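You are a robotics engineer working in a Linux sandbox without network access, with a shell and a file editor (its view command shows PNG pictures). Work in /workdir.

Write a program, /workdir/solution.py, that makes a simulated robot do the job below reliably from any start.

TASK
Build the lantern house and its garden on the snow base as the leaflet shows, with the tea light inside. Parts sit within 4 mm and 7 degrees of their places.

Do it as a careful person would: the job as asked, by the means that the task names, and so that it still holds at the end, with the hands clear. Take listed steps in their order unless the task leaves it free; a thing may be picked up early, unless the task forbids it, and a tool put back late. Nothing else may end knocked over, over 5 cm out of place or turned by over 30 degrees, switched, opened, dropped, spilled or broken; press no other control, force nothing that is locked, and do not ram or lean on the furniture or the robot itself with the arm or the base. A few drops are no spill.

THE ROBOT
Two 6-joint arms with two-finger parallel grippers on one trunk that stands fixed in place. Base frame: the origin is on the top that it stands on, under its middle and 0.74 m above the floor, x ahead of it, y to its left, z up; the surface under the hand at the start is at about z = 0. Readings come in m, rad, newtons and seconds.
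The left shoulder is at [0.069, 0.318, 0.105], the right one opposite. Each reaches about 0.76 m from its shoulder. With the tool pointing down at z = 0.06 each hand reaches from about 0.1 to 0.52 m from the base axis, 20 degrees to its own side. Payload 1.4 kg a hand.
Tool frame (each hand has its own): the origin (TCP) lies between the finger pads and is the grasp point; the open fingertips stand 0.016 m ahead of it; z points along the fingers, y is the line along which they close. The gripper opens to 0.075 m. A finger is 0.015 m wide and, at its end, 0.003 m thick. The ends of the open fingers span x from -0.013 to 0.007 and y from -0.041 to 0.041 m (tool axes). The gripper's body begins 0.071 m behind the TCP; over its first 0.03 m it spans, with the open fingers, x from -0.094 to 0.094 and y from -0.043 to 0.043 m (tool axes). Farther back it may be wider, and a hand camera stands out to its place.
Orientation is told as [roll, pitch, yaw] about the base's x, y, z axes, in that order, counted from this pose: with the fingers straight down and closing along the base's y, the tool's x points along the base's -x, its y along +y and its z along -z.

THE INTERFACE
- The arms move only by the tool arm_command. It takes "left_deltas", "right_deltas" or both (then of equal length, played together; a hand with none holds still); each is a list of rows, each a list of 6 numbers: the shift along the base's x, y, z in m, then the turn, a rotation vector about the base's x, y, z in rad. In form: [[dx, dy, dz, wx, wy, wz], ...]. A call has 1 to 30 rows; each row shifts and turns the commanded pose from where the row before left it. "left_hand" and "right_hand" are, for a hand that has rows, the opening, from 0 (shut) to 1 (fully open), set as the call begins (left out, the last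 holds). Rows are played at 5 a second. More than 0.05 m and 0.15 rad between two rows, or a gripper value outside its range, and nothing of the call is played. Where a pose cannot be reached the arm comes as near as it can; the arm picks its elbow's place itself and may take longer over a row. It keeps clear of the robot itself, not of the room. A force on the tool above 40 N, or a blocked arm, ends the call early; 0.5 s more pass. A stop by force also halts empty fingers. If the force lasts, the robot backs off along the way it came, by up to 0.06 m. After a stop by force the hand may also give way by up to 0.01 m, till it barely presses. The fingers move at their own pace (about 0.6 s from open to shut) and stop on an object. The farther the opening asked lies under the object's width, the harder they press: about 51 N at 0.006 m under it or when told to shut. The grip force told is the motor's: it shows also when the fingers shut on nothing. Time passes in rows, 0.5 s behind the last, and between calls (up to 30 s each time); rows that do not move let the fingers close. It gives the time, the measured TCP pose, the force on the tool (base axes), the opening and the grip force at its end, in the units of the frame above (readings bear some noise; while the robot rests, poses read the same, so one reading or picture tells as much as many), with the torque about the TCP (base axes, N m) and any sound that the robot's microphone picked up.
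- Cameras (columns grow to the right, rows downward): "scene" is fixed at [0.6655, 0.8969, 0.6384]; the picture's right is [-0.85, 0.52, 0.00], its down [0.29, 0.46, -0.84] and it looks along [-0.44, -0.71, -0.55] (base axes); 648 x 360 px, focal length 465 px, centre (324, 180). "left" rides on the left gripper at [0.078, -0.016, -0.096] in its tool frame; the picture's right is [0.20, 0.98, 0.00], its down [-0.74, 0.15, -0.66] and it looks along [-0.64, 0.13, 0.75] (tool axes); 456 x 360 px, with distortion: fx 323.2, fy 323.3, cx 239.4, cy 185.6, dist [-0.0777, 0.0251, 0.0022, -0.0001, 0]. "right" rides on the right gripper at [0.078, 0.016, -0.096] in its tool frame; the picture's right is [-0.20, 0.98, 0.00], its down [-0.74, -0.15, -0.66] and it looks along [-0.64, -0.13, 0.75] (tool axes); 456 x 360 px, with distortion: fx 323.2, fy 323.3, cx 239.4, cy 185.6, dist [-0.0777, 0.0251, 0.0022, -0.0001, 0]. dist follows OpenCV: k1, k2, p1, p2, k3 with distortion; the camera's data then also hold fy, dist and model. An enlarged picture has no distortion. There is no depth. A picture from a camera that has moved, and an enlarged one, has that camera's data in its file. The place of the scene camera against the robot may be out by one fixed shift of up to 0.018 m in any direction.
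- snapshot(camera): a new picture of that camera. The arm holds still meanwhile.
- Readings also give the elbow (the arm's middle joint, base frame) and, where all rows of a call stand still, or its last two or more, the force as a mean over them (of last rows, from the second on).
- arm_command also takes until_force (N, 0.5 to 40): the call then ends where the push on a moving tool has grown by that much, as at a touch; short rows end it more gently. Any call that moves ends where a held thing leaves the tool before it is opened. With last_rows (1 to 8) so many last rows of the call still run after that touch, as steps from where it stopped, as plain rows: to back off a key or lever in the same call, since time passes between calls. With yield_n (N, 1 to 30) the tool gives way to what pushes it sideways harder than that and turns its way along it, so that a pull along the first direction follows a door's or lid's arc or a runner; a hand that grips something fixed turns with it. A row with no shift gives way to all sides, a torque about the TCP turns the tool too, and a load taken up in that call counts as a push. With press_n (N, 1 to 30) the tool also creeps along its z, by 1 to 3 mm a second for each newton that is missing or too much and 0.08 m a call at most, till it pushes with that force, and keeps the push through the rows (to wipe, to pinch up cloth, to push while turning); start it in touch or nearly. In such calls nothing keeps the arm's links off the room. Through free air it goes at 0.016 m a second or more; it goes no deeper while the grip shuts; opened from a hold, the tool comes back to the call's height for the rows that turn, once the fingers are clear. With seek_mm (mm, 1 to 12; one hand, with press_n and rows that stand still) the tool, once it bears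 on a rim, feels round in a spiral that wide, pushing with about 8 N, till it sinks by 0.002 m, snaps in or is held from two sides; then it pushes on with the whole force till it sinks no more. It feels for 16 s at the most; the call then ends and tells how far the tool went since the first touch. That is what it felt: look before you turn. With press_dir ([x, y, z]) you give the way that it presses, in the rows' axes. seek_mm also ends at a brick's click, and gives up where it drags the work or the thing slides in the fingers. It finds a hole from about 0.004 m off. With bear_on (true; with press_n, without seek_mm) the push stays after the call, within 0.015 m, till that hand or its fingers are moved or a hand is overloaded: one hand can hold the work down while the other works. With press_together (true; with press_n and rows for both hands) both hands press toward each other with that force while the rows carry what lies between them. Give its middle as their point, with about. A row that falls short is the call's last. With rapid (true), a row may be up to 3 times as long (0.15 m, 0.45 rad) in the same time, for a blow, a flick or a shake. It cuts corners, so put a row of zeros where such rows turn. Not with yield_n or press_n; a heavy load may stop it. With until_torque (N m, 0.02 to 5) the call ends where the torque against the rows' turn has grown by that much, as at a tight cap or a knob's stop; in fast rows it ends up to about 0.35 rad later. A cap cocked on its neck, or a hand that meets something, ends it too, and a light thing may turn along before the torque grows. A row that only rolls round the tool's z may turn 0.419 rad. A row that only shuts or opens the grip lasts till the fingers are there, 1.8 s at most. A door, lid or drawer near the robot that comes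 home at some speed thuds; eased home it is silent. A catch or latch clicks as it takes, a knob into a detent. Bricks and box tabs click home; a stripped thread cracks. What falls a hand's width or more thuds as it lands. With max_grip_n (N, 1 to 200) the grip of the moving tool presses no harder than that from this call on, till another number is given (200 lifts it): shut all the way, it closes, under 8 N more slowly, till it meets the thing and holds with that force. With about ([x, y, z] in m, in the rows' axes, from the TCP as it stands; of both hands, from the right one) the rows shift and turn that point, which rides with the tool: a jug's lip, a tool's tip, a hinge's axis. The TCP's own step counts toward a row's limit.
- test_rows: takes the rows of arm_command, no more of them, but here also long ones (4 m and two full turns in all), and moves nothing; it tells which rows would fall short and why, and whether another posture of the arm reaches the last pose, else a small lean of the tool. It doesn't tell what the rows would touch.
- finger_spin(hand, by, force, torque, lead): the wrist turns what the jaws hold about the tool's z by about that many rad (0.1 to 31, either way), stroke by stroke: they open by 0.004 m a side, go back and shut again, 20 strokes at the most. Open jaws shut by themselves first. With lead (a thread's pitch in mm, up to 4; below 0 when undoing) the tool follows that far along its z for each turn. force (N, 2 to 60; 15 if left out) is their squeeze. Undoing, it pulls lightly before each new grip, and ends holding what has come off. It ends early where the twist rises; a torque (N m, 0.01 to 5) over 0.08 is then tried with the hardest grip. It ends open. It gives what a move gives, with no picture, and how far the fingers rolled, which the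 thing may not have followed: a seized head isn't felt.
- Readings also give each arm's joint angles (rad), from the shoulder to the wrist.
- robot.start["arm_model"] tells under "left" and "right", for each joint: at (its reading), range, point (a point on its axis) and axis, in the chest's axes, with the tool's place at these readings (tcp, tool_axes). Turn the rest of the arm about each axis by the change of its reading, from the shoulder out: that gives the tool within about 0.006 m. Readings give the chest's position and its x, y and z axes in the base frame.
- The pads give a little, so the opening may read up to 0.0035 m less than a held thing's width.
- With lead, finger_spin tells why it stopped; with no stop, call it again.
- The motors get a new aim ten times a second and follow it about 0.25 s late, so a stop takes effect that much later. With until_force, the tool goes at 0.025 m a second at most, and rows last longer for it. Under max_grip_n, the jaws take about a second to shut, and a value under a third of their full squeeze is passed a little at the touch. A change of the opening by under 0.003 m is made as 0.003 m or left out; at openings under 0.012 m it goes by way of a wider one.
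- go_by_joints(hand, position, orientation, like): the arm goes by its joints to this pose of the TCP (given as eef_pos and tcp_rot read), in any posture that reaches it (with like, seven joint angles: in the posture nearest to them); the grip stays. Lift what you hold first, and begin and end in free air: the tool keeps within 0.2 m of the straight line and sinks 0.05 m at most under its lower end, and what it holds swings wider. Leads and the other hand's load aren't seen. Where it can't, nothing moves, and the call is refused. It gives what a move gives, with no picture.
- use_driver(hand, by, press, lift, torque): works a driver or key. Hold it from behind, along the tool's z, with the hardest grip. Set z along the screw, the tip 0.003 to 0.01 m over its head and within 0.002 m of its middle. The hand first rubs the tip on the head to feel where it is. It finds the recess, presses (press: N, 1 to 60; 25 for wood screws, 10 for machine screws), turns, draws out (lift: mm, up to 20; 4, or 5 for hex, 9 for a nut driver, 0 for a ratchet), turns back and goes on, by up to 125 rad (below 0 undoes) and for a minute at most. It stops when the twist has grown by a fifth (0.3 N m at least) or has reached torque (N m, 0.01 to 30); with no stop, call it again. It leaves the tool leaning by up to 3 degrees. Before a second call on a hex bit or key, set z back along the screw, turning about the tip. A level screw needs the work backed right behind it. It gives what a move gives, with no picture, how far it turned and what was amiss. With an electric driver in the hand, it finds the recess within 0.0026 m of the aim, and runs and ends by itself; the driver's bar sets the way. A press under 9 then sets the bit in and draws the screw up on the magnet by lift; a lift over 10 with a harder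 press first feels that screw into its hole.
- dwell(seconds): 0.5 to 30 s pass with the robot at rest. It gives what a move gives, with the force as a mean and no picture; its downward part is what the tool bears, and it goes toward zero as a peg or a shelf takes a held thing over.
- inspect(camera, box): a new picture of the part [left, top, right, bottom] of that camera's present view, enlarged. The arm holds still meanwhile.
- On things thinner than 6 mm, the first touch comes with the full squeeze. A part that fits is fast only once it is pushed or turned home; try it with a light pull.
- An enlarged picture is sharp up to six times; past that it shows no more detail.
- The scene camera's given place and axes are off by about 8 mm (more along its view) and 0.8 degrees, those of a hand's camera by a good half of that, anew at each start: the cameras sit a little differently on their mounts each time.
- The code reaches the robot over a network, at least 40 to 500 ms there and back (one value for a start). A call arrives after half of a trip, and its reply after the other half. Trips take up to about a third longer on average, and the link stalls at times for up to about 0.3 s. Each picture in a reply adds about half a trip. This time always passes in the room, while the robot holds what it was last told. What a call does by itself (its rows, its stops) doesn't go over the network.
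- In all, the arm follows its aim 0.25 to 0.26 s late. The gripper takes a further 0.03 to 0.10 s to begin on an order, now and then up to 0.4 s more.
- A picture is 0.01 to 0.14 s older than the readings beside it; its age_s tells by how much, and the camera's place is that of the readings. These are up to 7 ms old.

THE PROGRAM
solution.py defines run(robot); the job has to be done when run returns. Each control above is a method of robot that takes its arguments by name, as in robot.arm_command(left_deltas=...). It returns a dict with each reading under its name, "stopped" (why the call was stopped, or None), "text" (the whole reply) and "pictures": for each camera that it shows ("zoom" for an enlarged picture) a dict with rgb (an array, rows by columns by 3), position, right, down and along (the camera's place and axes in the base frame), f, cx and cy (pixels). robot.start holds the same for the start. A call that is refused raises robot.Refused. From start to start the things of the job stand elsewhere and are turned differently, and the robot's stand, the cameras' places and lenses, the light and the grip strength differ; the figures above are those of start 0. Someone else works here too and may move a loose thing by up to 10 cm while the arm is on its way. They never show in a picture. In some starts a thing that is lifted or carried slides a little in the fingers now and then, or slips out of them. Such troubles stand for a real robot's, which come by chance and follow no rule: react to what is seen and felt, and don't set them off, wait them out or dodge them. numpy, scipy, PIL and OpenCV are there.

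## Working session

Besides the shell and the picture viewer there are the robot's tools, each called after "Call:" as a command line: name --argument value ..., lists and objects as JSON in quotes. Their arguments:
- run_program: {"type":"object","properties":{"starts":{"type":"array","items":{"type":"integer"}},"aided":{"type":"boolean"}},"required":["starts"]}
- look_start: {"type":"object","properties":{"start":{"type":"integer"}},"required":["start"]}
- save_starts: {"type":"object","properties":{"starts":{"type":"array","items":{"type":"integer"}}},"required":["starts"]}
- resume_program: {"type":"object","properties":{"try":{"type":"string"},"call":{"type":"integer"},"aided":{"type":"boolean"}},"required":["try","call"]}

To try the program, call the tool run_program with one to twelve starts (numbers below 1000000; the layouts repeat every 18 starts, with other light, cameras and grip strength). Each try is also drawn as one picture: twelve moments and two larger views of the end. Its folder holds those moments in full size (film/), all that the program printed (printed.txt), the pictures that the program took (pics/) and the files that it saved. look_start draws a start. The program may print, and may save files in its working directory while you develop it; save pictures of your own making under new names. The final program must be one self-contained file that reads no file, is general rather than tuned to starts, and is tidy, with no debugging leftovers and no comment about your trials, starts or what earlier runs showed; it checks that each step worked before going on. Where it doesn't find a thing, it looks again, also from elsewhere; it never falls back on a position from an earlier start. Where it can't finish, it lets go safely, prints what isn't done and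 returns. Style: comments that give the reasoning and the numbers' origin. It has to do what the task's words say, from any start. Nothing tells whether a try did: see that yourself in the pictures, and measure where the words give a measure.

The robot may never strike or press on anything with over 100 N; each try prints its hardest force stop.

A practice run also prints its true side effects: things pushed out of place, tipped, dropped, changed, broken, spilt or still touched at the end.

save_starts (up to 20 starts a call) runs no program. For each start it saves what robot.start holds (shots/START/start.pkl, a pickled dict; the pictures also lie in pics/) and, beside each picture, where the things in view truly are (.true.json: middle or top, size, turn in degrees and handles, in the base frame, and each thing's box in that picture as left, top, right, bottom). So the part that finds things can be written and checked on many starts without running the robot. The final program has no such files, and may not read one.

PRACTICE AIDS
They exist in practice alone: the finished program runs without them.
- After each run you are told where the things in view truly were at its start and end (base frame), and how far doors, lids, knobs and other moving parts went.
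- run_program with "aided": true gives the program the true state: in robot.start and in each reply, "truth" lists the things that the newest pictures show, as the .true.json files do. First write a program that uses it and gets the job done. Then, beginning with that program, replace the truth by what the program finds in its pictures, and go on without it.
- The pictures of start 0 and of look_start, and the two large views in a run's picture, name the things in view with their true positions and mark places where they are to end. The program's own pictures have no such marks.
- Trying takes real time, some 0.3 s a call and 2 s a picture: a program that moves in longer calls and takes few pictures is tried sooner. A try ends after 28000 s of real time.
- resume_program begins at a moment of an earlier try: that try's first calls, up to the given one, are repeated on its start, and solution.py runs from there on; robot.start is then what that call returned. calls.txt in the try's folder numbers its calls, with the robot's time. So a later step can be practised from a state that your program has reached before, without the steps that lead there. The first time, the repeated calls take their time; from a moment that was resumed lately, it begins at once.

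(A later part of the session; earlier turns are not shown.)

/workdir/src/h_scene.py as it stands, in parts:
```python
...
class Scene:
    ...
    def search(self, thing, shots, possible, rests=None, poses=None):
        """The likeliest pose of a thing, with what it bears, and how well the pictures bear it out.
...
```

Call:
run_program --starts '[205,206,208,210,212,213]'

```text
start 205: the program ran to its end; ended at 1462 s after 550 calls; force stops 0; side effects: none; picture: runs/055_start205/film.png
truly, at the start (base frame, m): snow base middle [0.299, -0.158, 0.01], turned -92.0 degrees; red door gable middle [0.284, 0.118, 0.066], turned -77.0 degrees; white back gable middle [0.338, 0.131, 0.066], turned -77.0 degrees; side wall middle [0.177, 0.093, 0.043], turned -77.0 degrees; side wall middle [0.23, 0.106, 0.043], turned -77.0 degrees; picket fence middle [0.123, 0.08, 0.029], turned -77.0 degrees; grey roof middle [0.471, -0.179, 0.04], turned -95.0 degrees; orange chimney middle [0.132, -0.134, 0.021], turned -136.0 degrees; tall fir tree middle [0.34, -0.521, 0.055], turned -43.0 degrees; small fir tree middle [0.46, -0.297, 0.038], turned 120.0 degrees; wooden snowman middle [0.15, -0.275, 0.038], turned -144.0 degrees; star post middle [0.405, -0.43, 0.063], turned -90.0 degrees; black top hat middle [0.217, -0.343, 0.009], turned 11.0 degrees; garden block middle [0.405, -0.395, 0.008], turned -90.0 degrees; lantern house leaflet middle [0.645, -0.178, 0.133], turned -90.0 degrees; wall block middle [0.235, 0.107, 0.008], turned -77.0 degrees
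truly, at the end (base frame, m): snow base middle [0.299, -0.158, 0.01], turned -92.0 degrees; red door gable middle [0.272, -0.152, 0.07], turned -92.0 degrees; side wall middle [0.316, -0.111, 0.047], turned 177.0 degrees; picket fence middle [0.236, -0.077, 0.033], turned -92.0 degrees; grey roof middle [0.312, -0.153, 0.113], turned -93.0 degrees; orange chimney middle [0.312, -0.153, 0.162], turned -99.0 degrees; tall fir tree middle [0.348, -0.062, 0.065], turned -121.0 degrees; small fir tree middle [0.345, -0.255, 0.048], turned 131.0 degrees; wooden snowman middle [0.255, -0.248, 0.048], turned -93.0 degrees; star post middle [0.282, -0.06, 0.067], turned 87.0 degrees; black top hat middle [0.255, -0.248, 0.086], turned -15.0 degrees
tea light: in place
left wall: in place
right wall: in place
red gable: in place
white gable: in place
roof: in place
chimney: in place
tall tree: in place
small tree: in place
star: in place
snowman: in place
the right arm stopped: stopped in row 8 (right hand): the held thing left the tool; the commanded pose is now the measured one; trying again
fence: in place
hat: in place
The lantern house and its garden are built.

start 206: the program ran to its end; ended at 1128 s after 472 calls; force stops 0; side effects: none; picture: runs/055_start206/film.png
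truly, at the start (base frame, m): snow base middle [0.306, -0.15, 0.01], turned -92.0 degrees; battery tea light middle [0.359, -0.516, 0.019], turned -133.0 degrees; red door gable middle [0.329, 0.096, 0.066], turned -96.0 degrees; white back gable middle [0.384, 0.09, 0.066], turned -96.0 degrees; side wall middle [0.22, 0.109, 0.043], turned -96.0 degrees; side wall middle [0.275, 0.102, 0.043], turned -96.0 degrees; picket fence middle [0.165, 0.115, 0.029], turned -96.0 degrees; grey roof middle [0.475, -0.15, 0.04], turned -85.0 degrees; orange chimney middle [0.444, -0.278, 0.021], turned -137.0 degrees; tall fir tree middle [0.246, -0.431, 0.055], turned -83.0 degrees; small fir tree middle [0.156, -0.112, 0.038], turned -89.0 degrees; wooden snowman middle [0.427, -0.556, 0.038], turned -46.0 degrees; star post middle [0.418, -0.443, 0.063], turned -94.0 degrees; black top hat middle [0.155, -0.222, 0.009], turned -4.0 degrees; wall block middle [0.28, 0.102, 0.008], turned -96.0 degrees; garden block middle [0.42, -0.408, 0.008], turned -94.0 degrees
truly, at the end (base frame, m): snow base middle [0.306, -0.15, 0.01], turned -92.0 degrees; red door gable middle [0.279, -0.144, 0.07], turned -92.0 degrees; white back gable middle [0.364, -0.147, 0.07], turned -92.0 degrees; side wall middle [0.323, -0.103, 0.047], turned 178.0 degrees; picket fence middle [0.243, -0.07, 0.033], turned -92.0 degrees; grey roof middle [0.321, -0.145, 0.113], turned -92.0 degrees; orange chimney middle [0.321, -0.145, 0.162], turned -142.0 degrees; tall fir tree middle [0.355, -0.053, 0.065], turned -164.0 degrees; wooden snowman middle [0.263, -0.24, 0.048], turned -92.0 degrees; star post middle [0.29, -0.053, 0.067], turned 88.0 degrees; black top hat middle [0.263, -0.24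, 0.086], turned 15.0 degrees
tea light: in place
left wall: in place
right wall: in place
red gable: in place
white gable: in place
roof: in place
chimney: in place
tall tree: in place
small tree: in place
star: in place
snowman: in place
fence: in place
hat: in place
The lantern house and its garden are built.

start 208: the program ran to its end; ended at 1312 s after 511 calls; force stops 0; side effects: none; picture: runs/055_start208/film.png
truly, at the start (base frame, m): snow base middle [0.299, -0.018, 0.01], turned -94.0 degrees; battery tea light middle [0.195, -0.236, 0.019], turned 167.0 degrees; red door gable middle [0.382, 0.261, 0.066], turned -104.0 degrees; white back gable middle [0.435, 0.248, 0.066], turned -104.0 degrees; side wall middle [0.275, 0.287, 0.043], turned -104.0 degrees; side wall middle [0.328, 0.274, 0.043], turned -104.0 degrees; picket fence middle [0.222, 0.3, 0.029], turned -104.0 degrees; grey roof middle [0.464, 0.029, 0.04], turned -88.0 degrees; orange chimney middle [0.261, -0.362, 0.021], turned -69.0 degrees; tall fir tree middle [0.466, -0.366, 0.055], turned 138.0 degrees; small fir tree middle [0.264, -0.205, 0.038], turned -158.0 degrees; wooden snowman middle [0.446, -0.104, 0.038], turned -169.0 degrees; star post middle [0.405, -0.279, 0.063], turned -89.0 degrees; black top hat middle [0.172, 0.076, 0.009], turned 140.0 degrees; garden block middle [0.405, -0.246, 0.008], turned -90.0 degrees; wall block middle [0.333, 0.273, 0.008], turned -104.0 degrees
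truly, at the end (base frame, m): snow base middle [0.299, -0.018, 0.01], turned -94.0 degrees; red door gable middle [0.272, -0.011, 0.07], turned 86.0 degrees; white back gable middle [0.356, -0.016, 0.07], turned 86.0 degrees; side wall middle [0.317, 0.029, 0.047], turned 176.0 degrees; picket fence middle [0.238, 0.064, 0.033], turned 86.0 degrees; grey roof middle [0.313, -0.013, 0.113], turned -94.0 degrees; orange chimney middle [0.313, -0.013, 0.162], turned -54.0 degrees; tall fir tree middle [0.35, 0.077, 0.065], turned 49.0 degrees; small fir tree middle [0.343, -0.116, 0.048], turned -152.0 degrees; wooden snowman middle [0.253, -0.107, 0.048], turned -94.0 degrees; star post middle [0.287, 0.081, 0.067], turned -93.0 degrees; black top hat middle [0.253, -0.107, 0.086], turned 121.0 degrees
tea light: in place
left wall: in place
right wall: in place
red gable: in place
white gable: in place
roof: in place
chimney: in place
tall tree: in place
small tree: in place
star: in place
snowman: in place
fence: in place
hat: in place
The lantern house and its garden are built.

start 210: the program ran to its end; ended at 1354 s after 486 calls; force stops 0; side effects: none; picture: runs/055_start210/film.png
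truly, at the start (base frame, m): snow base middle [0.222, 0.124, 0.01], turned -167.0 degrees; battery tea light middle [0.423, -0.234, 0.019], turned 19.0 degrees; red door gable middle [0.38, 0.391, 0.066], turned -82.0 degrees; white back gable middle [0.434, 0.399, 0.066], turned -82.0 degrees; side wall middle [0.271, 0.376, 0.043], turned -82.0 degrees; side wall middle [0.325, 0.384, 0.043], turned -82.0 degrees; picket fence middle [0.216, 0.369, 0.029], turned -82.0 degrees; grey roof middle [0.462, 0.191, 0.04], turned -98.0 degrees; small fir tree middle [0.317, -0.206, 0.038], turned 157.0 degrees; wooden snowman middle [0.213, -0.136, 0.038], turned -148.0 degrees; star post middle [0.401, -0.144, 0.063], turned -89.0 degrees; black top hat middle [0.197, -0.079, 0.009], turned -77.0 degrees; wall block middle [0.33, 0.384, 0.008], turned -82.0 degrees; garden block middle [0.401, -0.109, 0.008], turned -89.0 degrees; lantern house leaflet middle [0.645, 0.14, 0.133], turned -89.0 degrees
truly, at the end (base frame, m): snow base middle [0.222, 0.124, 0.01], turned -167.0 degrees; red door gable middle [0.221, 0.152, 0.07], turned -167.0 degrees; side wall middle [0.272, 0.12, 0.047], turned 103.0 degrees; picket fence middle [0.284, 0.206, 0.033], turned -167.0 degrees; grey roof middle [0.23, 0.112, 0.113], turned -167.0 degrees; orange chimney middle [0.231, 0.112, 0.162], turned 87.0 degrees; tall fir tree middle [0.328, 0.102, 0.065], turned -107.0 degrees; small fir tree middle [0.141, 0.054, 0.048], turned -14.0 degrees; wooden snowman middle [0.124, 0.143, 0.048], turned -167.0 degrees; star post middle [0.314, 0.163, 0.067], turned 13.0 degrees; black top hat middle [0.124, 0.142, 0.086], turned -76.0 degrees
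tea light: in place
left wall: in place
right wall: in place
red gable: in place
white gable: in place
roof: in place
chimney: in place
tall tree: in place
small tree: in place
star: in place
snowman: in place
fence: in place
hat: in place
The lantern house and its garden are built.

start 212: the program ran to its end; ended at 1247 s after 530 calls; force stops 0; side effects: none; picture: runs/055_start212/film.png
truly, at the start (base frame, m): snow base middle [0.296, -0.161, 0.01], turned -88.0 degrees; battery tea light middle [0.227, -0.366, 0.019], turned 156.0 degrees; red door gable middle [0.419, 0.076, 0.066], turned -82.0 degrees; white back gable middle [0.473, 0.083, 0.066], turned -82.0 degrees; side wall middle [0.31, 0.06, 0.043], turned -82.0 degrees; side wall middle [0.365, 0.068, 0.043], turned -82.0 degrees; picket fence middle [0.256, 0.052, 0.029], turned -82.0 degrees; grey roof middle [0.467, -0.196, 0.04], turned -83.0 degrees; orange chimney middle [0.308, -0.326, 0.021], turned 127.0 degrees; tall fir tree middle [0.547, -0.5, 0.055], turned -92.0 degrees; small fir tree middle [0.143, -0.369, 0.038], turned 53.0 degrees; wooden snowman middle [0.07, -0.483, 0.038], turned 32.0 degrees; star post middle [0.396, -0.458, 0.063], turned -77.0 degrees; garden block middle [0.389, -0.424, 0.008], turned -77.0 degrees; wall block middle [0.369, 0.068, 0.008], turned -82.0 degrees; lantern house leaflet middle [0.645, -0.162, 0.133], turned -90.0 degrees
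truly, at the end (base frame, m): snow base middle [0.296, -0.161, 0.01], turned -88.0 degrees; red door gable middle [0.268, -0.157, 0.07], turned -88.0 degrees; white back gable middle [0.353, -0.154, 0.07], turned -88.0 degrees; side wall middle [0.309, -0.113, 0.047], turned -178.0 degrees; side wall middle [0.312, -0.198, 0.047], turned -178.0 degrees; picket fence middle [0.227, -0.085, 0.033], turned -88.0 degrees; grey roof middle [0.31, -0.155, 0.113], turned -88.0 degrees; orange chimney middle [0.31, -0.155, 0.162], turned 93.0 degrees; tall fir tree middle [0.338, -0.061, 0.065], turned -52.0 degrees; small fir tree middle [0.349, -0.254, 0.048], turned -48.0 degrees; wooden snowman middle [0.259, -0.254, 0.048], turned -89.0 degrees; star post middle [0.274, -0.063, 0.067], turned 92.0 degrees; black top hat middle [0.258, -0.254, 0.086], turned 58.0 degrees
tea light: in place
left wall: in place
right wall: in place
red gable: in place
white gable: in place
roof: in place
chimney: in place
the tall tree is not where it was; trying again
tall tree: in place
small tree: in place
the two cameras do not agree on the star; trying again
star: in place
snowman: in place
fence: in place
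hat: in place
The lantern house and its garden are built.

start 213: the program ran to its end; ended at 1235 s after 538 calls; force stops 0; side effects: none; picture: runs/055_start213/film.png
truly, at the start (base frame, m): snow base middle [0.3, 0.04, 0.01], turned -90.0 degrees; battery tea light middle [0.135, -0.024, 0.019], turned 62.0 degrees; red door gable middle [0.405, 0.283, 0.066], turned -81.0 degrees; white back gable middle [0.459, 0.292, 0.066], turned -81.0 degrees; side wall middle [0.296, 0.265, 0.043], turned -81.0 degrees; side wall middle [0.35, 0.274, 0.043], turned -81.0 degrees; picket fence middle [0.242, 0.256, 0.029], turned -81.0 degrees; grey roof middle [0.471, 0.107, 0.04], turned -78.0 degrees; orange chimney middle [0.368, -0.279, 0.021], turned -77.0 degrees; tall fir tree middle [0.56, -0.249, 0.055], turned -25.0 degrees; small fir tree middle [0.164, -0.185, 0.038], turned 107.0 degrees; wooden snowman middle [0.361, -0.358, 0.038], turned -139.0 degrees; star post middle [0.4, -0.209, 0.063], turned -86.0 degrees; black top hat middle [0.245, -0.131, 0.009], turned 153.0 degrees; wall block middle [0.355, 0.274, 0.008], turned -81.0 degrees; garden block middle [0.398, -0.174, 0.008], turned -86.0 degrees
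truly, at the end (base frame, m): snow base middle [0.3, 0.04, 0.01], turned -90.0 degrees; red door gable middle [0.273, 0.045, 0.07], turned -90.0 degrees; white back gable middle [0.357, 0.045, 0.07], turned -90.0 degrees; side wall middle [0.315, 0.087, 0.047], turned 0.0 degrees; side wall middle [0.315, 0.002, 0.047], turned 0.0 degrees; picket fence middle [0.234, 0.118, 0.033], turned -90.0 degrees; grey roof middle [0.315, 0.045, 0.113], turned -90.0 degrees; orange chimney middle [0.315, 0.045, 0.162], turned -72.0 degrees; tall fir tree middle [0.345, 0.138, 0.065], turned 29.0 degrees; small fir tree middle [0.35, -0.055, 0.048], turned 90.0 degrees; wooden snowman middle [0.26, -0.052, 0.048], turned -90.0 degrees; star post middle [0.282, 0.138, 0.067], turned -89.0 degrees; black top hat middle [0.26, -0.052, 0.086], turned -120.0 degrees
tea light: in place
left wall: in place
right wall: in place
red gable: in place
white gable: in place
roof: in place
chimney: in place
tall tree: in place
small tree: in place
star: in place
snowman: in place
fence: in place
hat: in place
The lantern house and its garden are built.
```

```bash
cd /workdir && python dev/score.py <<'E'
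205: snow base middle [0.299, -0.158, 0.01], turned -92.0 degrees; red door gable middle [0.272, -0.152, 0.07], turned -92.0 degrees; side wall middle [0.316, -0.111, 0.047], turned 177.0 degrees; picket fence middle [0.236, -0.077, 0.033], turned -92.0 degrees; grey roof middle [0.312, -0.153, 0.113], turned -93.0 degrees; orange chimney middle [0.312, -0.153, 0.162], turned -99.0 degrees; tall fir tree middle [0.348, -0.062, 0.065], turned -121.0 degrees; small fir tree middle [0.345, -0.255, 0.048], turned 131.0 degrees; wooden snowman middle [0.255, -0.248, 0.048], turned -93.0 degrees; star post middle [0.282, -0.06, 0.067], turned 87.0 degrees; black top hat middle [0.255, -0.248, 0.086], turned -15.0 degrees
206: snow base middle [0.306, -0.15, 0.01], turned -92.0 degrees; red door gable middle [0.279, -0.144, 0.07], turned -92.0 degrees; white back gable middle [0.364, -0.147, 0.07], turned -92.0 degrees; side wall middle [0.323, -0.103, 0.047], turned 178.0 degrees; picket fence middle [0.243, -0.07, 0.033], turned -92.0 degrees; grey roof middle [0.321, -0.145, 0.113], turned -92.0 degrees; orange chimney middle [0.321, -0.145, 0.162], turned -142.0 degrees; tall fir tree middle [0.355, -0.053, 0.065], turned -164.0 degrees; wooden snowman middle [0.263, -0.24, 0.048], turned -92.0 degrees; star post middle [0.29, -0.053, 0.067], turned 88.0 degrees; black top hat middle [0.263, -0.24, 0.086], turned 15.0 degrees
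208: snow base middle [0.299, -0.018, 0.01], turned -94.0 degrees; red door gable middle [0.272, -0.011, 0.07], turned 86.0 degrees; white back gable middle [0.356, -0.016, 0.07], turned 86.0 degrees; side wall middle [0.317, 0.029, 0.047], turned 176.0 degrees; picket fence middle [0.238, 0.064, 0.033], turned 86.0 degrees; grey roof middle [0.313, -0.013, 0.113], turned -94.0 degrees; orange chimney middle [0.313, -0.013, 0.162], turned -54.0 degrees; tall fir tree middle [0.35, 0.077, 0.065], turned 49.0 degrees; small fir tree middle [0.343, -0.116, 0.048], turned -152.0 degrees; wooden snowman middle [0.253, -0.107, 0.048], turned -94.0 degrees; star post middle [0.287, 0.081, 0.067], turned -93.0 degrees; black top hat middle [0.253, -0.107, 0.086], turned 121.0 degrees
210: snow base middle [0.222, 0.124, 0.01], turned -167.0 degrees; red door gable middle [0.221, 0.152, 0.07], turned -167.0 degrees; side wall middle [0.272, 0.12, 0.047], turned 103.0 degrees; picket fence middle [0.284, 0.206, 0.033], turned -167.0 degrees; grey roof middle [0.23, 0.112, 0.113], turned -167.0 degrees; orange chimney middle [0.231, 0.112, 0.162], turned 87.0 degrees; tall fir tree middle [0.328, 0.102, 0.065], turned -107.0 degrees; small fir tree middle [0.141, 0.054, 0.048], turned -14.0 degrees; wooden snowman middle [0.124, 0.143, 0.048], turned -167.0 degrees; star post middle [0.314, 0.163, 0.067], turned 13.0 degrees; black top hat middle [0.124, 0.142, 0.086], turned -76.0 degrees
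212: snow base middle [0.296, -0.161, 0.01], turned -88.0 degrees; red door gable middle [0.268, -0.157, 0.07], turned -88.0 degrees; white back gable middle [0.353, -0.154, 0.07], turned -88.0 degrees; side wall middle [0.309, -0.113, 0.047], turned -178.0 degrees; side wall middle [0.312, -0.198, 0.047], turned -178.0 degrees; picket fence middle [0.227, -0.085, 0.033], turned -88.0 degrees; grey roof middle [0.31, -0.155, 0.113], turned -88.0 degrees; orange chimney middle [0.31, -0.155, 0.162], turned 93.0 degrees; tall fir tree middle [0.338, -0.061, 0.065], turned -52.0 degrees; small fir tree middle [0.349, -0.254, 0.048], turned -48.0 degrees; wooden snowman middle [0.259, -0.254, 0.048], turned -89.0 degrees; star post middle [0.274, -0.063, 0.067], turned 92.0 degrees; black top hat middle [0.258, -0.254, 0.086], turned 58.0 degrees
213: snow base middle [0.3, 0.04, 0.01], turned -90.0 degrees; red door gable middle [0.273, 0.045, 0.07], turned -90.0 degrees; white back gable middle [0.357, 0.045, 0.07], turned -90.0 degrees; side wall middle [0.315, 0.087, 0.047], turned 0.0 degrees; side wall middle [0.315, 0.002, 0.047], turned 0.0 degrees; picket fence middle [0.234, 0.118, 0.033], turned -90.0 degrees; grey roof middle [0.315, 0.045, 0.113], turned -90.0 degrees; orange chimney middle [0.315, 0.045, 0.162], turned -72.0 degrees; tall fir tree middle [0.345, 0.138, 0.065], turned 29.0 degrees; small fir tree middle [0.35, -0.055, 0.048], turned 90.0 degrees; wooden snowman middle [0.26, -0.052, 0.048], turned -90.0 degrees; star post middle [0.282, 0.138, 0.067], turned -89.0 degrees; black top hat middle [0.26, -0.052, 0.086], turned -120.0 degrees
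E
ls runs/055_start208 runs/055_start208/pics | head -20; ls runs/055_start208/pics | wc -l; head -5 runs/055_start208/calls.txt; python -c "
from PIL import Image
print(Image.open('runs/055_start208/film.png').size)"; df -h /workdir | tail -1
```

```text
205 | red 0.2/0, wall 0.4/-1, fence 0.8/0, roof 2.2/-1, chimney 2.2, tall 0.7, small 0.7, snowman 1.0/-1, star 2.5/-1, hat 1.0
206 | red 0.2/0, white 0.9/0, wall 0.4/0, fence 0.3/0, roof 0.6/0, chimney 0.6, tall 0.9, snowman 0.6/0, star 2.1/0, hat 0.6
208 | red 0.4/0, white 1.0/0, wall 0.7/0, fence 0.7/0, roof 1.7/0, chimney 1.7, tall 0.8, small 0.8, snowman 0.3/0, star 0.9/1, hat 0.3
210 | red 0.6/0, wall 0.4/0, fence 0.9/0, roof 1.5/0, chimney 1.7, tall 0.4, small 0.3, snowman 1.0/0, star 0.8/0, hat 0.7
212 | red 0.8/0, white 0.2/0, wall 0.3/0, wall 0.3/0, fence 0.5/0, roof 0.9/0, chimney 0.9, tall 0.7, small 0.3, snowman 0.4/-1, star 0.9/0, hat 1.3
213 | red 0.0/0, white 0.0/0, wall 0.5/0, wall 0.5/0, fence 0.0/0, roof 0.0/0, chimney 0.0, tall 0.0, small 0.0, snowman 0.0/0, star 0.0/1, hat 0.0
runs/055_start208:
calls.txt
film
film.png
pics
printed.txt
solution.py

runs/055_start208/pics:
000_left.json
000_left.png
000_right.json
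000_right.png
000_scene.json
000_scene.png
006_left.json
006_left.png
008_left.json
008_left.png
011_left.json
374
1 6.7 s arm_command
2 12.6 s arm_command
3 14.0 s arm_command
4 14.2 s snapshot
5 16.8 s arm_command
(1280, 1000)
/dev/vda        252G   14G   68G  18% /
```

View /workdir/runs/055_start208/film.png

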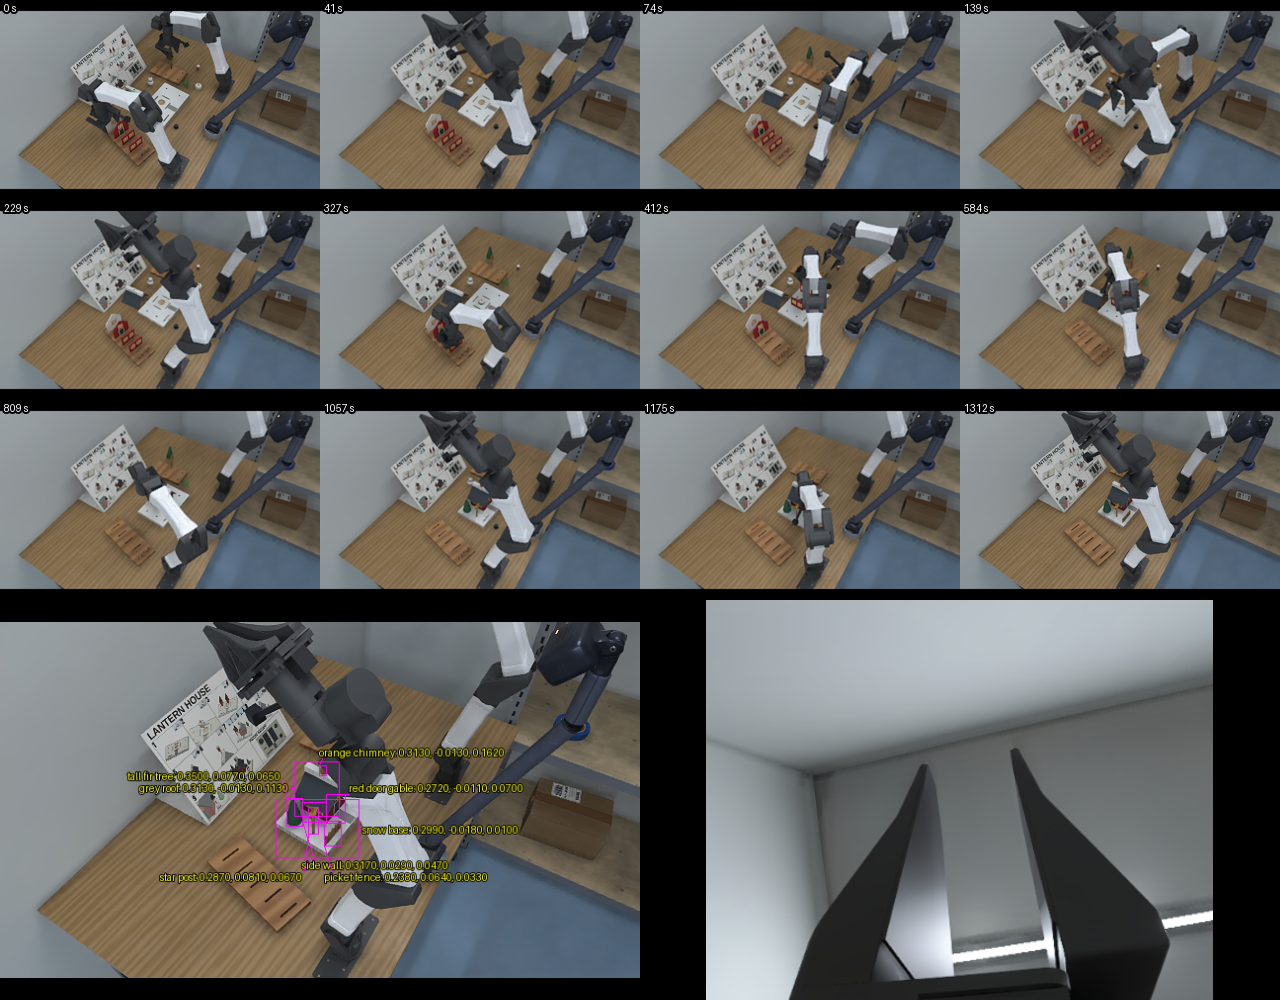

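```bash
cd /workdir && cat > dev/ends.py <<'E'
# montage for each try: a picture from about when the roof is fetched, and the last two pictures
import sys,glob,re,numpy as np,cv2
from PIL import Image,ImageDraw
rows=[]
for d in sorted(glob.glob(f'/workdir/runs/{sys.argv[1]}_start*')):
    f=sorted(glob.glob(d+'/pics/*.png'),key=lambda p:int(re.search(r'/(\d+)_',p[len(d):])[1]))
    f=[p for p in f if 'scene' not in p]
    k=[int(x) for x in sys.argv[2:]] or [-2,-1]
    row=[]
    for i in k:
        im=Image.open(f[i]).convert('RGB');im=im.resize((int(im.width*300/im.height),300));c=Image.new('RGB',(380,300));c.paste(im,(0,0))
        c=Image.fromarray((255*(np.array(c)/255)**0.75).astype('uint8'));ImageDraw.Draw(c).text((3,3),d[-3:]+' '+f[i].split('/')[-1],fill=(255,255,0));row.append(np.array(c))
    rows.append(np.hstack(row))
if len(rows)%2: rows.append(0*rows[0])
Image.fromarray(np.vstack([np.hstack(rows[i:i+2]) for i in range(0,len(rows),2)])).save('/tmp/ends.png')
E
python dev/ends.py 055 && cp /tmp/ends.png /tmp/ends_a.png && python dev/ends.py 055 54 62 && cp /tmp/ends.png /tmp/ends_b.png
```

```text
(no output)
```

View /tmp/ends_a.png

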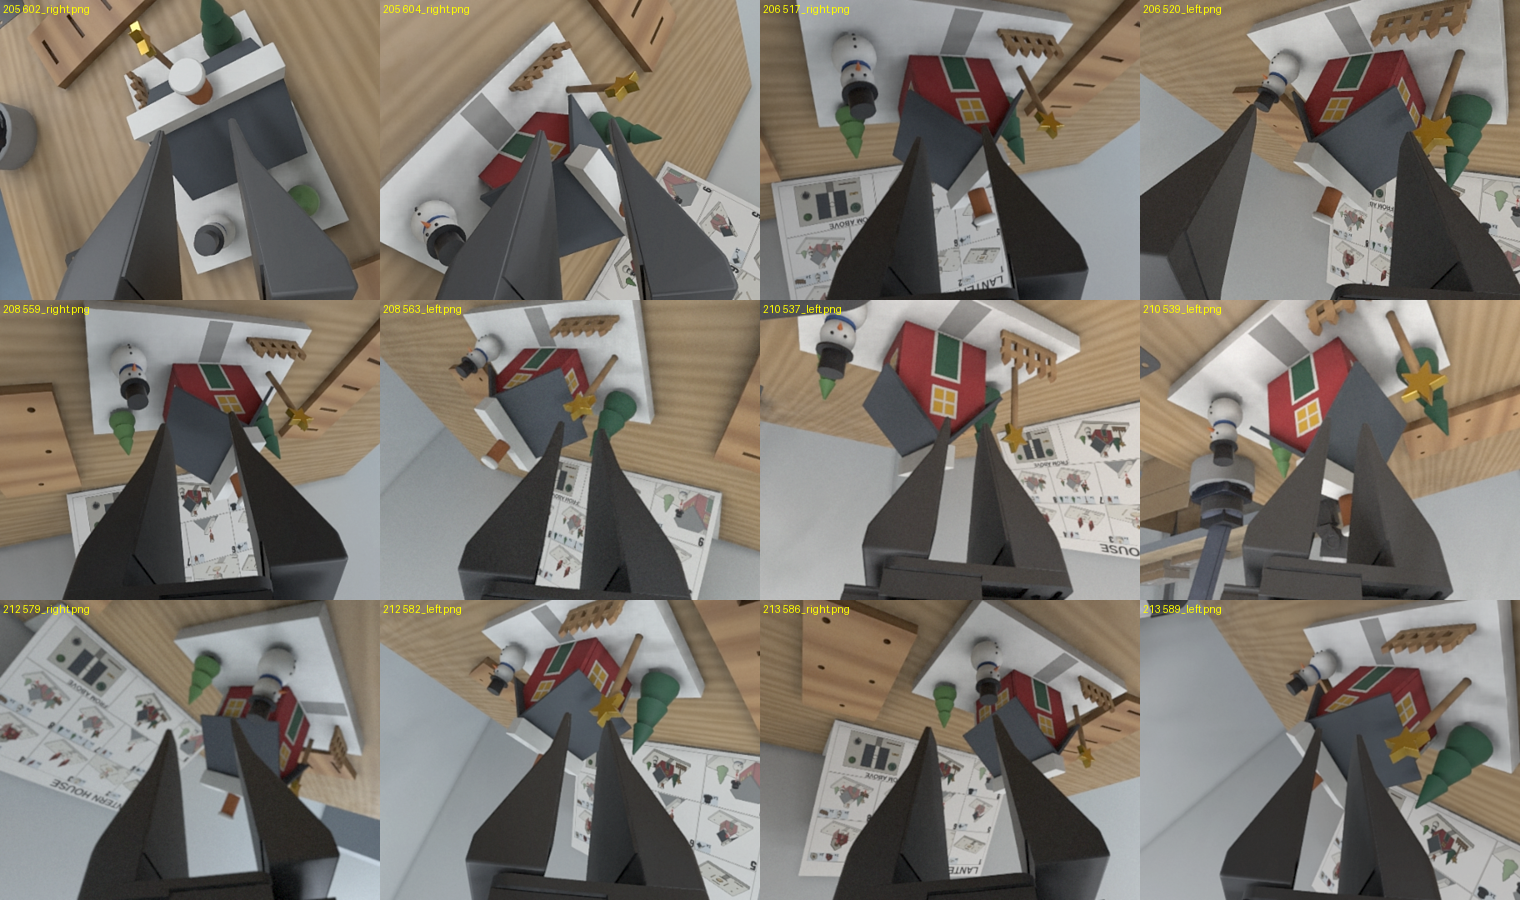

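```bash
cd /workdir && cat > dev/inside.py <<'E'
# montage for each try: the steepest and nearest views into the house while the white gable is being set
import sys,glob,re,json,numpy as np
from PIL import Image,ImageDraw
rows=[]
for d in sorted(glob.glob(f'/workdir/runs/{sys.argv[1]}_start*')):
    f=sorted(glob.glob(d+'/pics/*.png'),key=lambda p:int(re.search(r'/(\d+)_',p[len(d):])[1]))
    f=[p for p in f if 'scene' not in p];row=[]
    for p in f[int(sys.argv[2]):int(sys.argv[3])]:
        im=Image.open(p).convert('RGB');im=im.resize((int(im.width*120/im.height),120));c=Image.new('RGB',(152,120));c.paste(im,(0,0))
        c=Image.fromarray((255*(np.array(c)/255)**0.75).astype('uint8'));ImageDraw.Draw(c).text((3,3),d[-3:]+' '+p.split('/')[-1][:-4],fill=(255,255,0));row.append(np.array(c))
    rows.append(np.hstack(row))
Image.fromarray(np.vstack(rows)).save('/tmp/inside.png')
E
python dev/inside.py 055 72 84
```

```text
(no output)
```

View /tmp/inside.png

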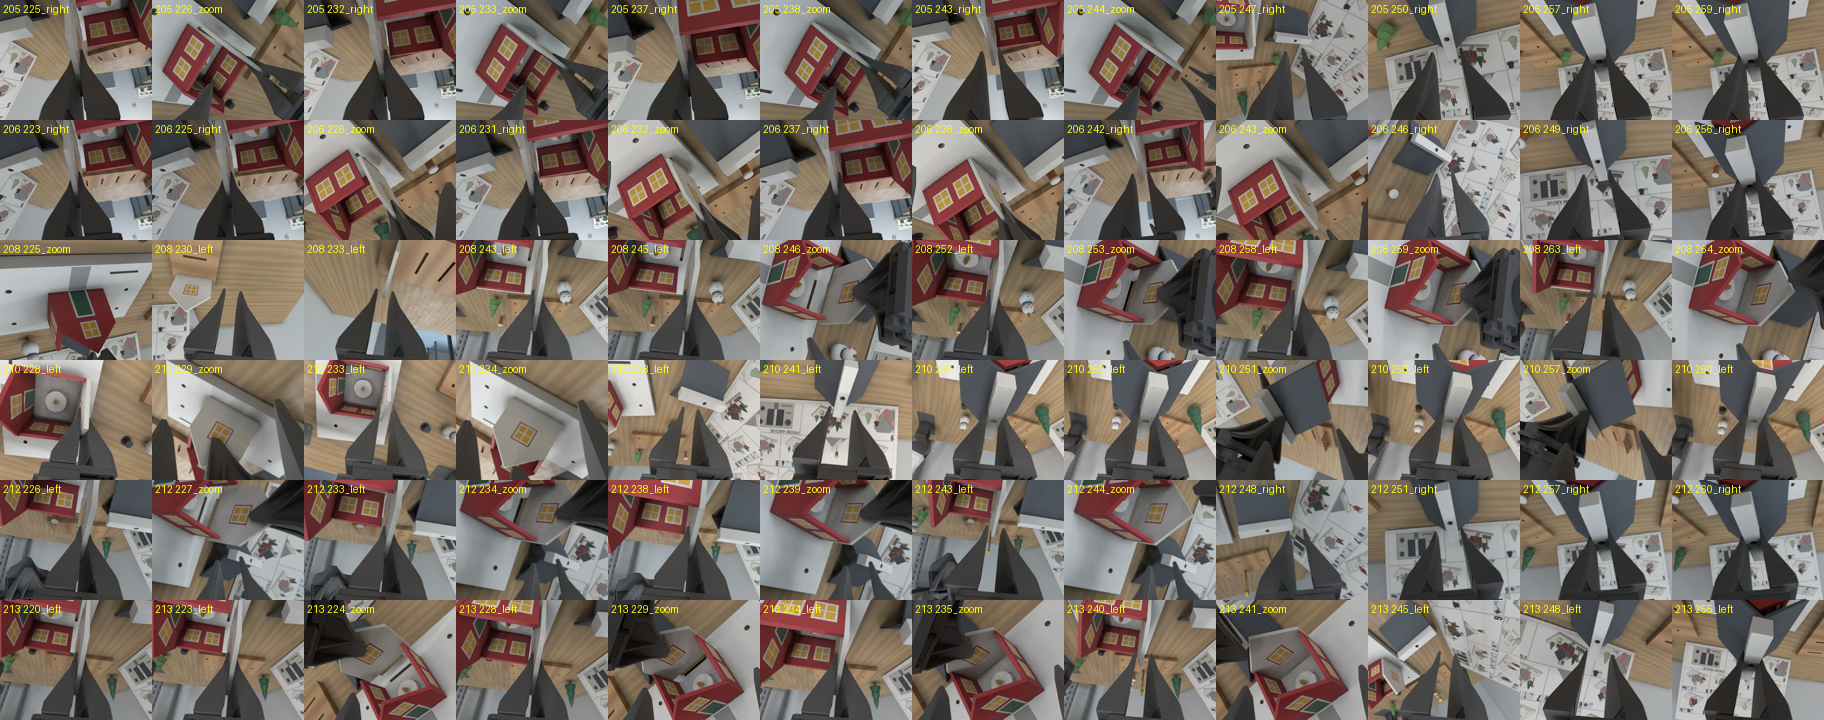

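Call:
run_program --starts '[216,218,221,225,227,229]'

```text
start 216: the program ran to its end; ended at 1213 s after 506 calls; force stops 0; side effects: none; picture: runs/056_start216/film.png
truly, at the start (base frame, m): snow base middle [0.28, 0.32, 0.01], turned 131.0 degrees; battery tea light middle [0.142, 0.146, 0.019], turned 175.0 degrees; red door gable middle [0.491, 0.376, 0.066], turned -129.0 degrees; white back gable middle [0.533, 0.341, 0.066], turned -129.0 degrees; side wall middle [0.406, 0.445, 0.043], turned -129.0 degrees; side wall middle [0.448, 0.411, 0.043], turned -129.0 degrees; picket fence middle [0.363, 0.48, 0.029], turned -129.0 degrees; grey roof middle [0.467, 0.18, 0.04], turned -132.0 degrees; orange chimney middle [0.033, 0.16, 0.021], turned -120.0 degrees; tall fir tree middle [0.245, -0.149, 0.055], turned 54.0 degrees; small fir tree middle [0.059, 0.104, 0.038], turned 54.0 degrees; wooden snowman middle [0.299, 0.042, 0.038], turned 123.0 degrees; star post middle [0.196, -0.056, 0.063], turned -133.0 degrees; black top hat middle [0.259, 0.14, 0.009], turned -68.0 degrees; garden block middle [0.22, -0.03, 0.008], turned -133.0 degrees; lantern house leaflet middle [0.556, -0.004, 0.133], turned -135.0 degrees
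truly, at the end (base frame, m): snow base middle [0.28, 0.32, 0.01], turned 131.0 degrees; red door gable middle [0.304, 0.334, 0.07], turned 131.0 degrees; white back gable middle [0.24, 0.279, 0.07], turned 131.0 degrees; side wall middle [0.244, 0.338, 0.047], turned -139.0 degrees; picket fence middle [0.381, 0.304, 0.033], turned 131.0 degrees; grey roof middle [0.273, 0.307, 0.113], turned -49.0 degrees; orange chimney middle [0.273, 0.307, 0.162], turned -168.0 degrees; tall fir tree middle [0.31, 0.216, 0.065], turned -73.0 degrees; wooden snowman middle [0.25, 0.416, 0.048], turned 133.0 degrees; star post middle [0.357, 0.257, 0.067], turned 130.0 degrees; black top hat middle [0.25, 0.416, 0.086], turned -94.0 degrees
tea light: in place
left wall: in place
right wall: in place
red gable: in place
white gable: in place
roof: in place
the left arm stopped: a pose was out of reach; trying again
chimney: in place
tall tree: in place
small tree: in place
star: in place
snowman: in place
fence: in place
hat: in place
The lantern house and its garden are built.

start 218: the program ran to its end; ended at 1488 s after 551 calls; force stops 0; side effects: none; picture: runs/056_start218/film.png
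truly, at the start (base frame, m): snow base middle [0.316, 0.303, 0.01], turned -41.0 degrees; battery tea light middle [0.136, 0.25, 0.019], turned 159.0 degrees; red door gable middle [0.508, 0.407, 0.066], turned -124.0 degrees; white back gable middle [0.553, 0.377, 0.066], turned -124.0 degrees; side wall middle [0.416, 0.469, 0.043], turned -124.0 degrees; side wall middle [0.462, 0.438, 0.043], turned -124.0 degrees; picket fence middle [0.371, 0.499, 0.029], turned -124.0 degrees; grey roof middle [0.431, 0.12, 0.04], turned -135.0 degrees; orange chimney middle [0.174, 0.202, 0.021], turned 3.0 degrees; tall fir tree middle [0.287, 0.078, 0.055], turned -62.0 degrees; small fir tree middle [-0.039, 0.102, 0.038], turned -55.0 degrees; wooden snowman middle [0.22, 0.16, 0.038], turned 156.0 degrees; star post middle [0.198, -0.031, 0.063], turned -134.0 degrees; black top hat middle [0.083, -0.051, 0.009], turned -85.0 degrees; garden block middle [0.223, -0.006, 0.008], turned -134.0 degrees; lantern house leaflet middle [0.55, -0.005, 0.133], turned -136.0 degrees
truly, at the end (base frame, m): snow base middle [0.316, 0.303, 0.01], turned -41.0 degrees; red door gable middle [0.295, 0.286, 0.07], turned 139.0 degrees; white back gable middle [0.35, 0.35, 0.07], turned 139.0 degrees; picket fence middle [0.214, 0.305, 0.033], turned 139.0 degrees; grey roof middle [0.321, 0.317, 0.113], turned -41.0 degrees; orange chimney middle [0.321, 0.317, 0.162], turned 106.0 degrees; tall fir tree middle [0.271, 0.401, 0.065], turned -4.0 degrees; small fir tree middle [0.42, 0.279, 0.048], turned 153.0 degrees; wooden snowman middle [0.359, 0.213, 0.048], turned -42.0 degrees; star post middle [0.23, 0.354, 0.067], turned -40.0 degrees; black top hat middle [0.359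, 0.213, 0.086], turned 141.0 degrees
tea light: in place
left wall: in place
right wall: in place
red gable: in place
white gable: in place
roof: in place
chimney: in place
tall tree: in place
small tree: in place
star: in place
snowman: in place
fence: in place
hat: in place
The lantern house and its garden are built.

start 221: the program ran to its end; ended at 1459 s after 534 calls; force stops 0; side effects: none; picture: runs/056_start221/film.png
truly, at the start (base frame, m): snow base middle [0.332, 0.175, 0.01], turned -136.0 degrees; battery tea light middle [0.284, 0.317, 0.019], turned -143.0 degrees; red door gable middle [0.489, 0.354, 0.066], turned -155.0 degrees; white back gable middle [0.512, 0.304, 0.066], turned -155.0 degrees; side wall middle [0.442, 0.454, 0.043], turned -155.0 degrees; side wall middle [0.465, 0.404, 0.043], turned -155.0 degrees; picket fence middle [0.419, 0.504, 0.029], turned -155.0 degrees; grey roof middle [0.408, 0.014, 0.04], turned -135.0 degrees; orange chimney middle [0.217, 0.054, 0.021], turned 119.0 degrees; tall fir tree middle [0.26, -0.003, 0.055], turned 46.0 degrees; small fir tree middle [0.035, 0.127, 0.013], turned 173.0 degrees; wooden snowman middle [0.338, -0.199, 0.038], turned 34.0 degrees; star post middle [0.173, -0.108, 0.063], turned -127.0 degrees; black top hat middle [0.195, 0.222, 0.009], turned -151.0 degrees; garden block middle [0.194, -0.08, 0.008], turned -127.0 degrees; lantern house leaflet middle [0.58, -0.053, 0.133], turned -135.0 degrees
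truly, at the end (base frame, m): snow base middle [0.332, 0.175, 0.01], turned -136.0 degrees; red door gable middle [0.317, 0.198, 0.07], turned -136.0 degrees; white back gable middle [0.375, 0.137, 0.07], turned -136.0 degrees; side wall middle [0.377, 0.197, 0.047], turned 134.0 degrees; side wall middle [0.315, 0.138, 0.047], turned 134.0 degrees; picket fence middle [0.342, 0.277, 0.033], turned -136.0 degrees; grey roof middle [0.346, 0.168, 0.113], turned -136.0 degrees; orange chimney middle [0.347, 0.168, 0.162], turned 86.0 degrees; tall fir tree middle [0.434, 0.211, 0.065], turned -51.0 degrees; small fir tree middle [0.299, 0.073, 0.048], turned -18.0 degrees; wooden snowman middle [0.238, 0.14, 0.048], turned -136.0 degrees; star post middle [0.39, 0.256, 0.067], turned 44.0 degrees; black top hat middle [0.238, 0.14, 0.086], turned -97.0 degrees
tea light: in place
left wall: in place
right wall: in place
red gable: in place
white gable: in place
roof: in place
chimney: in place
tall tree: in place
there is no hold on the small tree; trying again
small tree: in place
star: in place
snowman: in place
the two cameras do not agree on the fence; trying again
fence: in place
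hat: in place
The lantern house and its garden are built.

start 225: the program ran to its end; ended at 1614 s after 621 calls; force stops 0; side effects: none; picture: runs/056_start225/film.png
truly, at the start (base frame, m): snow base middle [0.29, -0.037, 0.01], turned -86.0 degrees; battery tea light middle [0.284, -0.376, 0.019], turned -140.0 degrees; red door gable middle [0.382, 0.269, 0.066], turned -68.0 degrees; white back gable middle [0.433, 0.29, 0.066], turned -68.0 degrees; side wall middle [0.281, 0.228, 0.043], turned -68.0 degrees; side wall middle [0.331, 0.249, 0.043], turned -68.0 degrees; picket fence middle [0.23, 0.207, 0.029], turned -68.0 degrees; orange chimney middle [0.151, -0.056, 0.021], turned 29.0 degrees; tall fir tree middle [0.367, -0.378, 0.055], turned -175.0 degrees; small fir tree middle [0.442, -0.383, 0.038], turned -50.0 degrees; wooden snowman middle [0.144, -0.18, 0.038], turned 111.0 degrees; star post middle [0.408, -0.277, 0.063], turned -94.0 degrees; black top hat middle [0.213, -0.345, 0.009], turned -56.0 degrees; garden block middle [0.405, -0.245, 0.008], turned -90.0 degrees; wall block middle [0.336, 0.251, 0.008], turned -68.0 degrees; lantern house leaflet middle [0.646, -0.022, 0.133], turned -89.0 degrees
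truly, at the end (base frame, m): snow base middle [0.29, -0.037, 0.01], turned -86.0 degrees; red door gable middle [0.262, -0.034, 0.07], turned -87.0 degrees; side wall middle [0.301, 0.011, 0.047], turned 3.0 degrees; picket fence middle [0.219, 0.037, 0.033], turned -86.0 degrees; grey roof middle [0.304, -0.031, 0.113], turned -87.0 degrees; orange chimney middle [0.304, -0.031, 0.162], turned 50.0 degrees; tall fir tree middle [0.328, 0.064, 0.065], turned 170.0 degrees; wooden snowman middle [0.255, -0.131, 0.048], turned -87.0 degrees; star post middle [0.266, 0.06, 0.067], turned -86.0 degrees; black top hat middle [0.256, -0.131, 0.086], turned -84.0 degrees
tea light: in place
left wall: in place
right wall: in place
red gable: in place
white gable: in place
roof: in place
chimney: in place
the right arm stopped: stopped in row 6 (right hand): the held thing left the tool; the commanded pose is now the measured one; trying again
the right arm stopped: stopped in row 7 (right hand): the held thing left the tool; the commanded pose is now the measured one; trying again
the tall tree is not where it is held out; trying again
the two cameras do not agree on the tall tree; trying again
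tall tree: in place
the small tree is not where it was; trying again
small tree: in place
star: in place
snowman: in place
fence: in place
hat: in place
The lantern house and its garden are built.

start 227: the program ran to its end; ended at 1477 s after 560 calls; force stops 0; side effects: none; picture: runs/056_start227/film.png
truly, at the start (base frame, m): snow base middle [0.3, 0.341, 0.01], turned -38.0 degrees; battery tea light middle [0.093, 0.176, 0.019], turned -163.0 degrees; red door gable middle [0.578, 0.353, 0.066], turned -143.0 degrees; white back gable middle [0.611, 0.309, 0.066], turned -143.0 degrees; side wall middle [0.512, 0.441, 0.043], turned -143.0 degrees; side wall middle [0.545, 0.397, 0.043], turned -143.0 degrees; picket fence middle [0.479, 0.485, 0.029], turned -143.0 degrees; grey roof middle [0.362, 0.097, 0.04], turned -48.0 degrees; orange chimney middle [0.0, 0.18, 0.021], turned -46.0 degrees; tall fir tree middle [0.137, -0.114, 0.055], turned -33.0 degrees; small fir tree middle [0.215, 0.206, 0.038], turned -73.0 degrees; wooden snowman middle [0.183, -0.154, 0.016], turned -168.0 degrees; star post middle [0.192, -0.013, 0.063], turned -137.0 degrees; black top hat middle [0.095, -0.009, 0.009], turned -9.0 degrees; garden block middle [0.218, 0.011, 0.008], turned -137.0 degrees; lantern house leaflet middle [0.556, -0.004, 0.133], turned -135.0 degrees
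truly, at the end (base frame, m): snow base middle [0.3, 0.341, 0.01], turned -38.0 degrees; red door gable middle [0.279, 0.323, 0.07], turned 142.0 degrees; white back gable middle [0.332, 0.389, 0.07], turned 142.0 degrees; side wall middle [0.272, 0.382, 0.047], turned -128.0 degrees; side wall middle [0.339, 0.329, 0.047], turned -128.0 degrees; picket fence middle [0.198, 0.338, 0.033], turned 142.0 degrees; grey roof middle [0.305, 0.356, 0.113], turned -38.0 degrees; orange chimney middle [0.305, 0.356, 0.162], turned 132.0 degrees; tall fir tree middle [0.252, 0.437, 0.065], turned -80.0 degrees; small fir tree middle [0.406, 0.321, 0.048], turned -121.0 degrees; wooden snowman middle [0.348, 0.253, 0.048], turned -40.0 degrees; star post middle [0.212, 0.388, 0.067], turned -38.0 degrees; black top hat middle [0.347, 0.253, 0.086], turned 37.0 degrees
tea light: in place
left wall: in place
right wall: in place
red gable: in place
white gable: in place
roof: in place
chimney: in place
tall tree: in place
small tree: in place
star: in place
the fingers do not get around the snowman; trying again
snowman: in place
fence: in place
hat: in place
The lantern house and its garden are built.

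start 229: the program ran to its end; ended at 1501 s after 546 calls; force stops 0; side effects: none; picture: runs/056_start229/film.png
truly, at the start (base frame, m): snow base middle [0.298, 0.22, 0.01], turned -131.0 degrees; battery tea light middle [0.347, 0.064, 0.019], turned -99.0 degrees; red door gable middle [0.463, 0.387, 0.066], turned -135.0 degrees; white back gable middle [0.502, 0.348, 0.066], turned -135.0 degrees; side wall middle [0.385, 0.465, 0.043], turned -135.0 degrees; side wall middle [0.424, 0.426, 0.043], turned -135.0 degrees; picket fence middle [0.346, 0.504, 0.029], turned -135.0 degrees; grey roof middle [0.444, 0.13, 0.04], turned -133.0 degrees; orange chimney middle [0.146, 0.319, 0.021], turned -29.0 degrees; tall fir tree middle [0.125, -0.107, 0.055], turned -113.0 degrees; small fir tree middle [-0.042, 0.08, 0.038], turned -97.0 degrees; wooden snowman middle [0.231, -0.189, 0.038], turned -172.0 degrees; star post middle [0.187, -0.021, 0.063], turned -132.0 degrees; black top hat middle [0.324, -0.174, 0.009], turned -30.0 degrees; garden block middle [0.21, 0.005, 0.008], turned -132.0 degrees; wall block middle [0.428, 0.423, 0.008], turned -135.0 degrees
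truly, at the end (base frame, m): snow base middle [0.298, 0.22, 0.01], turned -131.0 degrees; red door gable middle [0.281, 0.241, 0.07], turned -131.0 degrees; white back gable middle [0.345, 0.185, 0.07], turned -131.0 degrees; side wall middle [0.341, 0.246, 0.047], turned 139.0 degrees; side wall middle [0.285, 0.182, 0.047], turned 139.0 degrees; picket fence middle [0.3, 0.322, 0.033], turned -131.0 degrees; grey roof middle [0.313, 0.213, 0.113], turned -131.0 degrees; orange chimney middle [0.313, 0.213, 0.162], turned 118.0 degrees; tall fir tree middle [0.396, 0.264, 0.065], turned 159.0 degrees; small fir tree middle [0.273, 0.115, 0.048], turned -36.0 degrees; wooden snowman middle [0.207, 0.177, 0.048], turned -131.0 degrees; star post middle [0.347, 0.306, 0.067], turned -131.0 degrees; black top hat middle [0.208, 0.177, 0.086], turned 26.0 degrees
tea light: in place
left wall: in place
right wall: in place
red gable: in place
white gable: in place
roof: in place
chimney: in place
tall tree: in place
small tree: in place
star: in place
snowman: in place
fence: in place
hat: in place
fence: in place
The lantern house and its garden are built.
```

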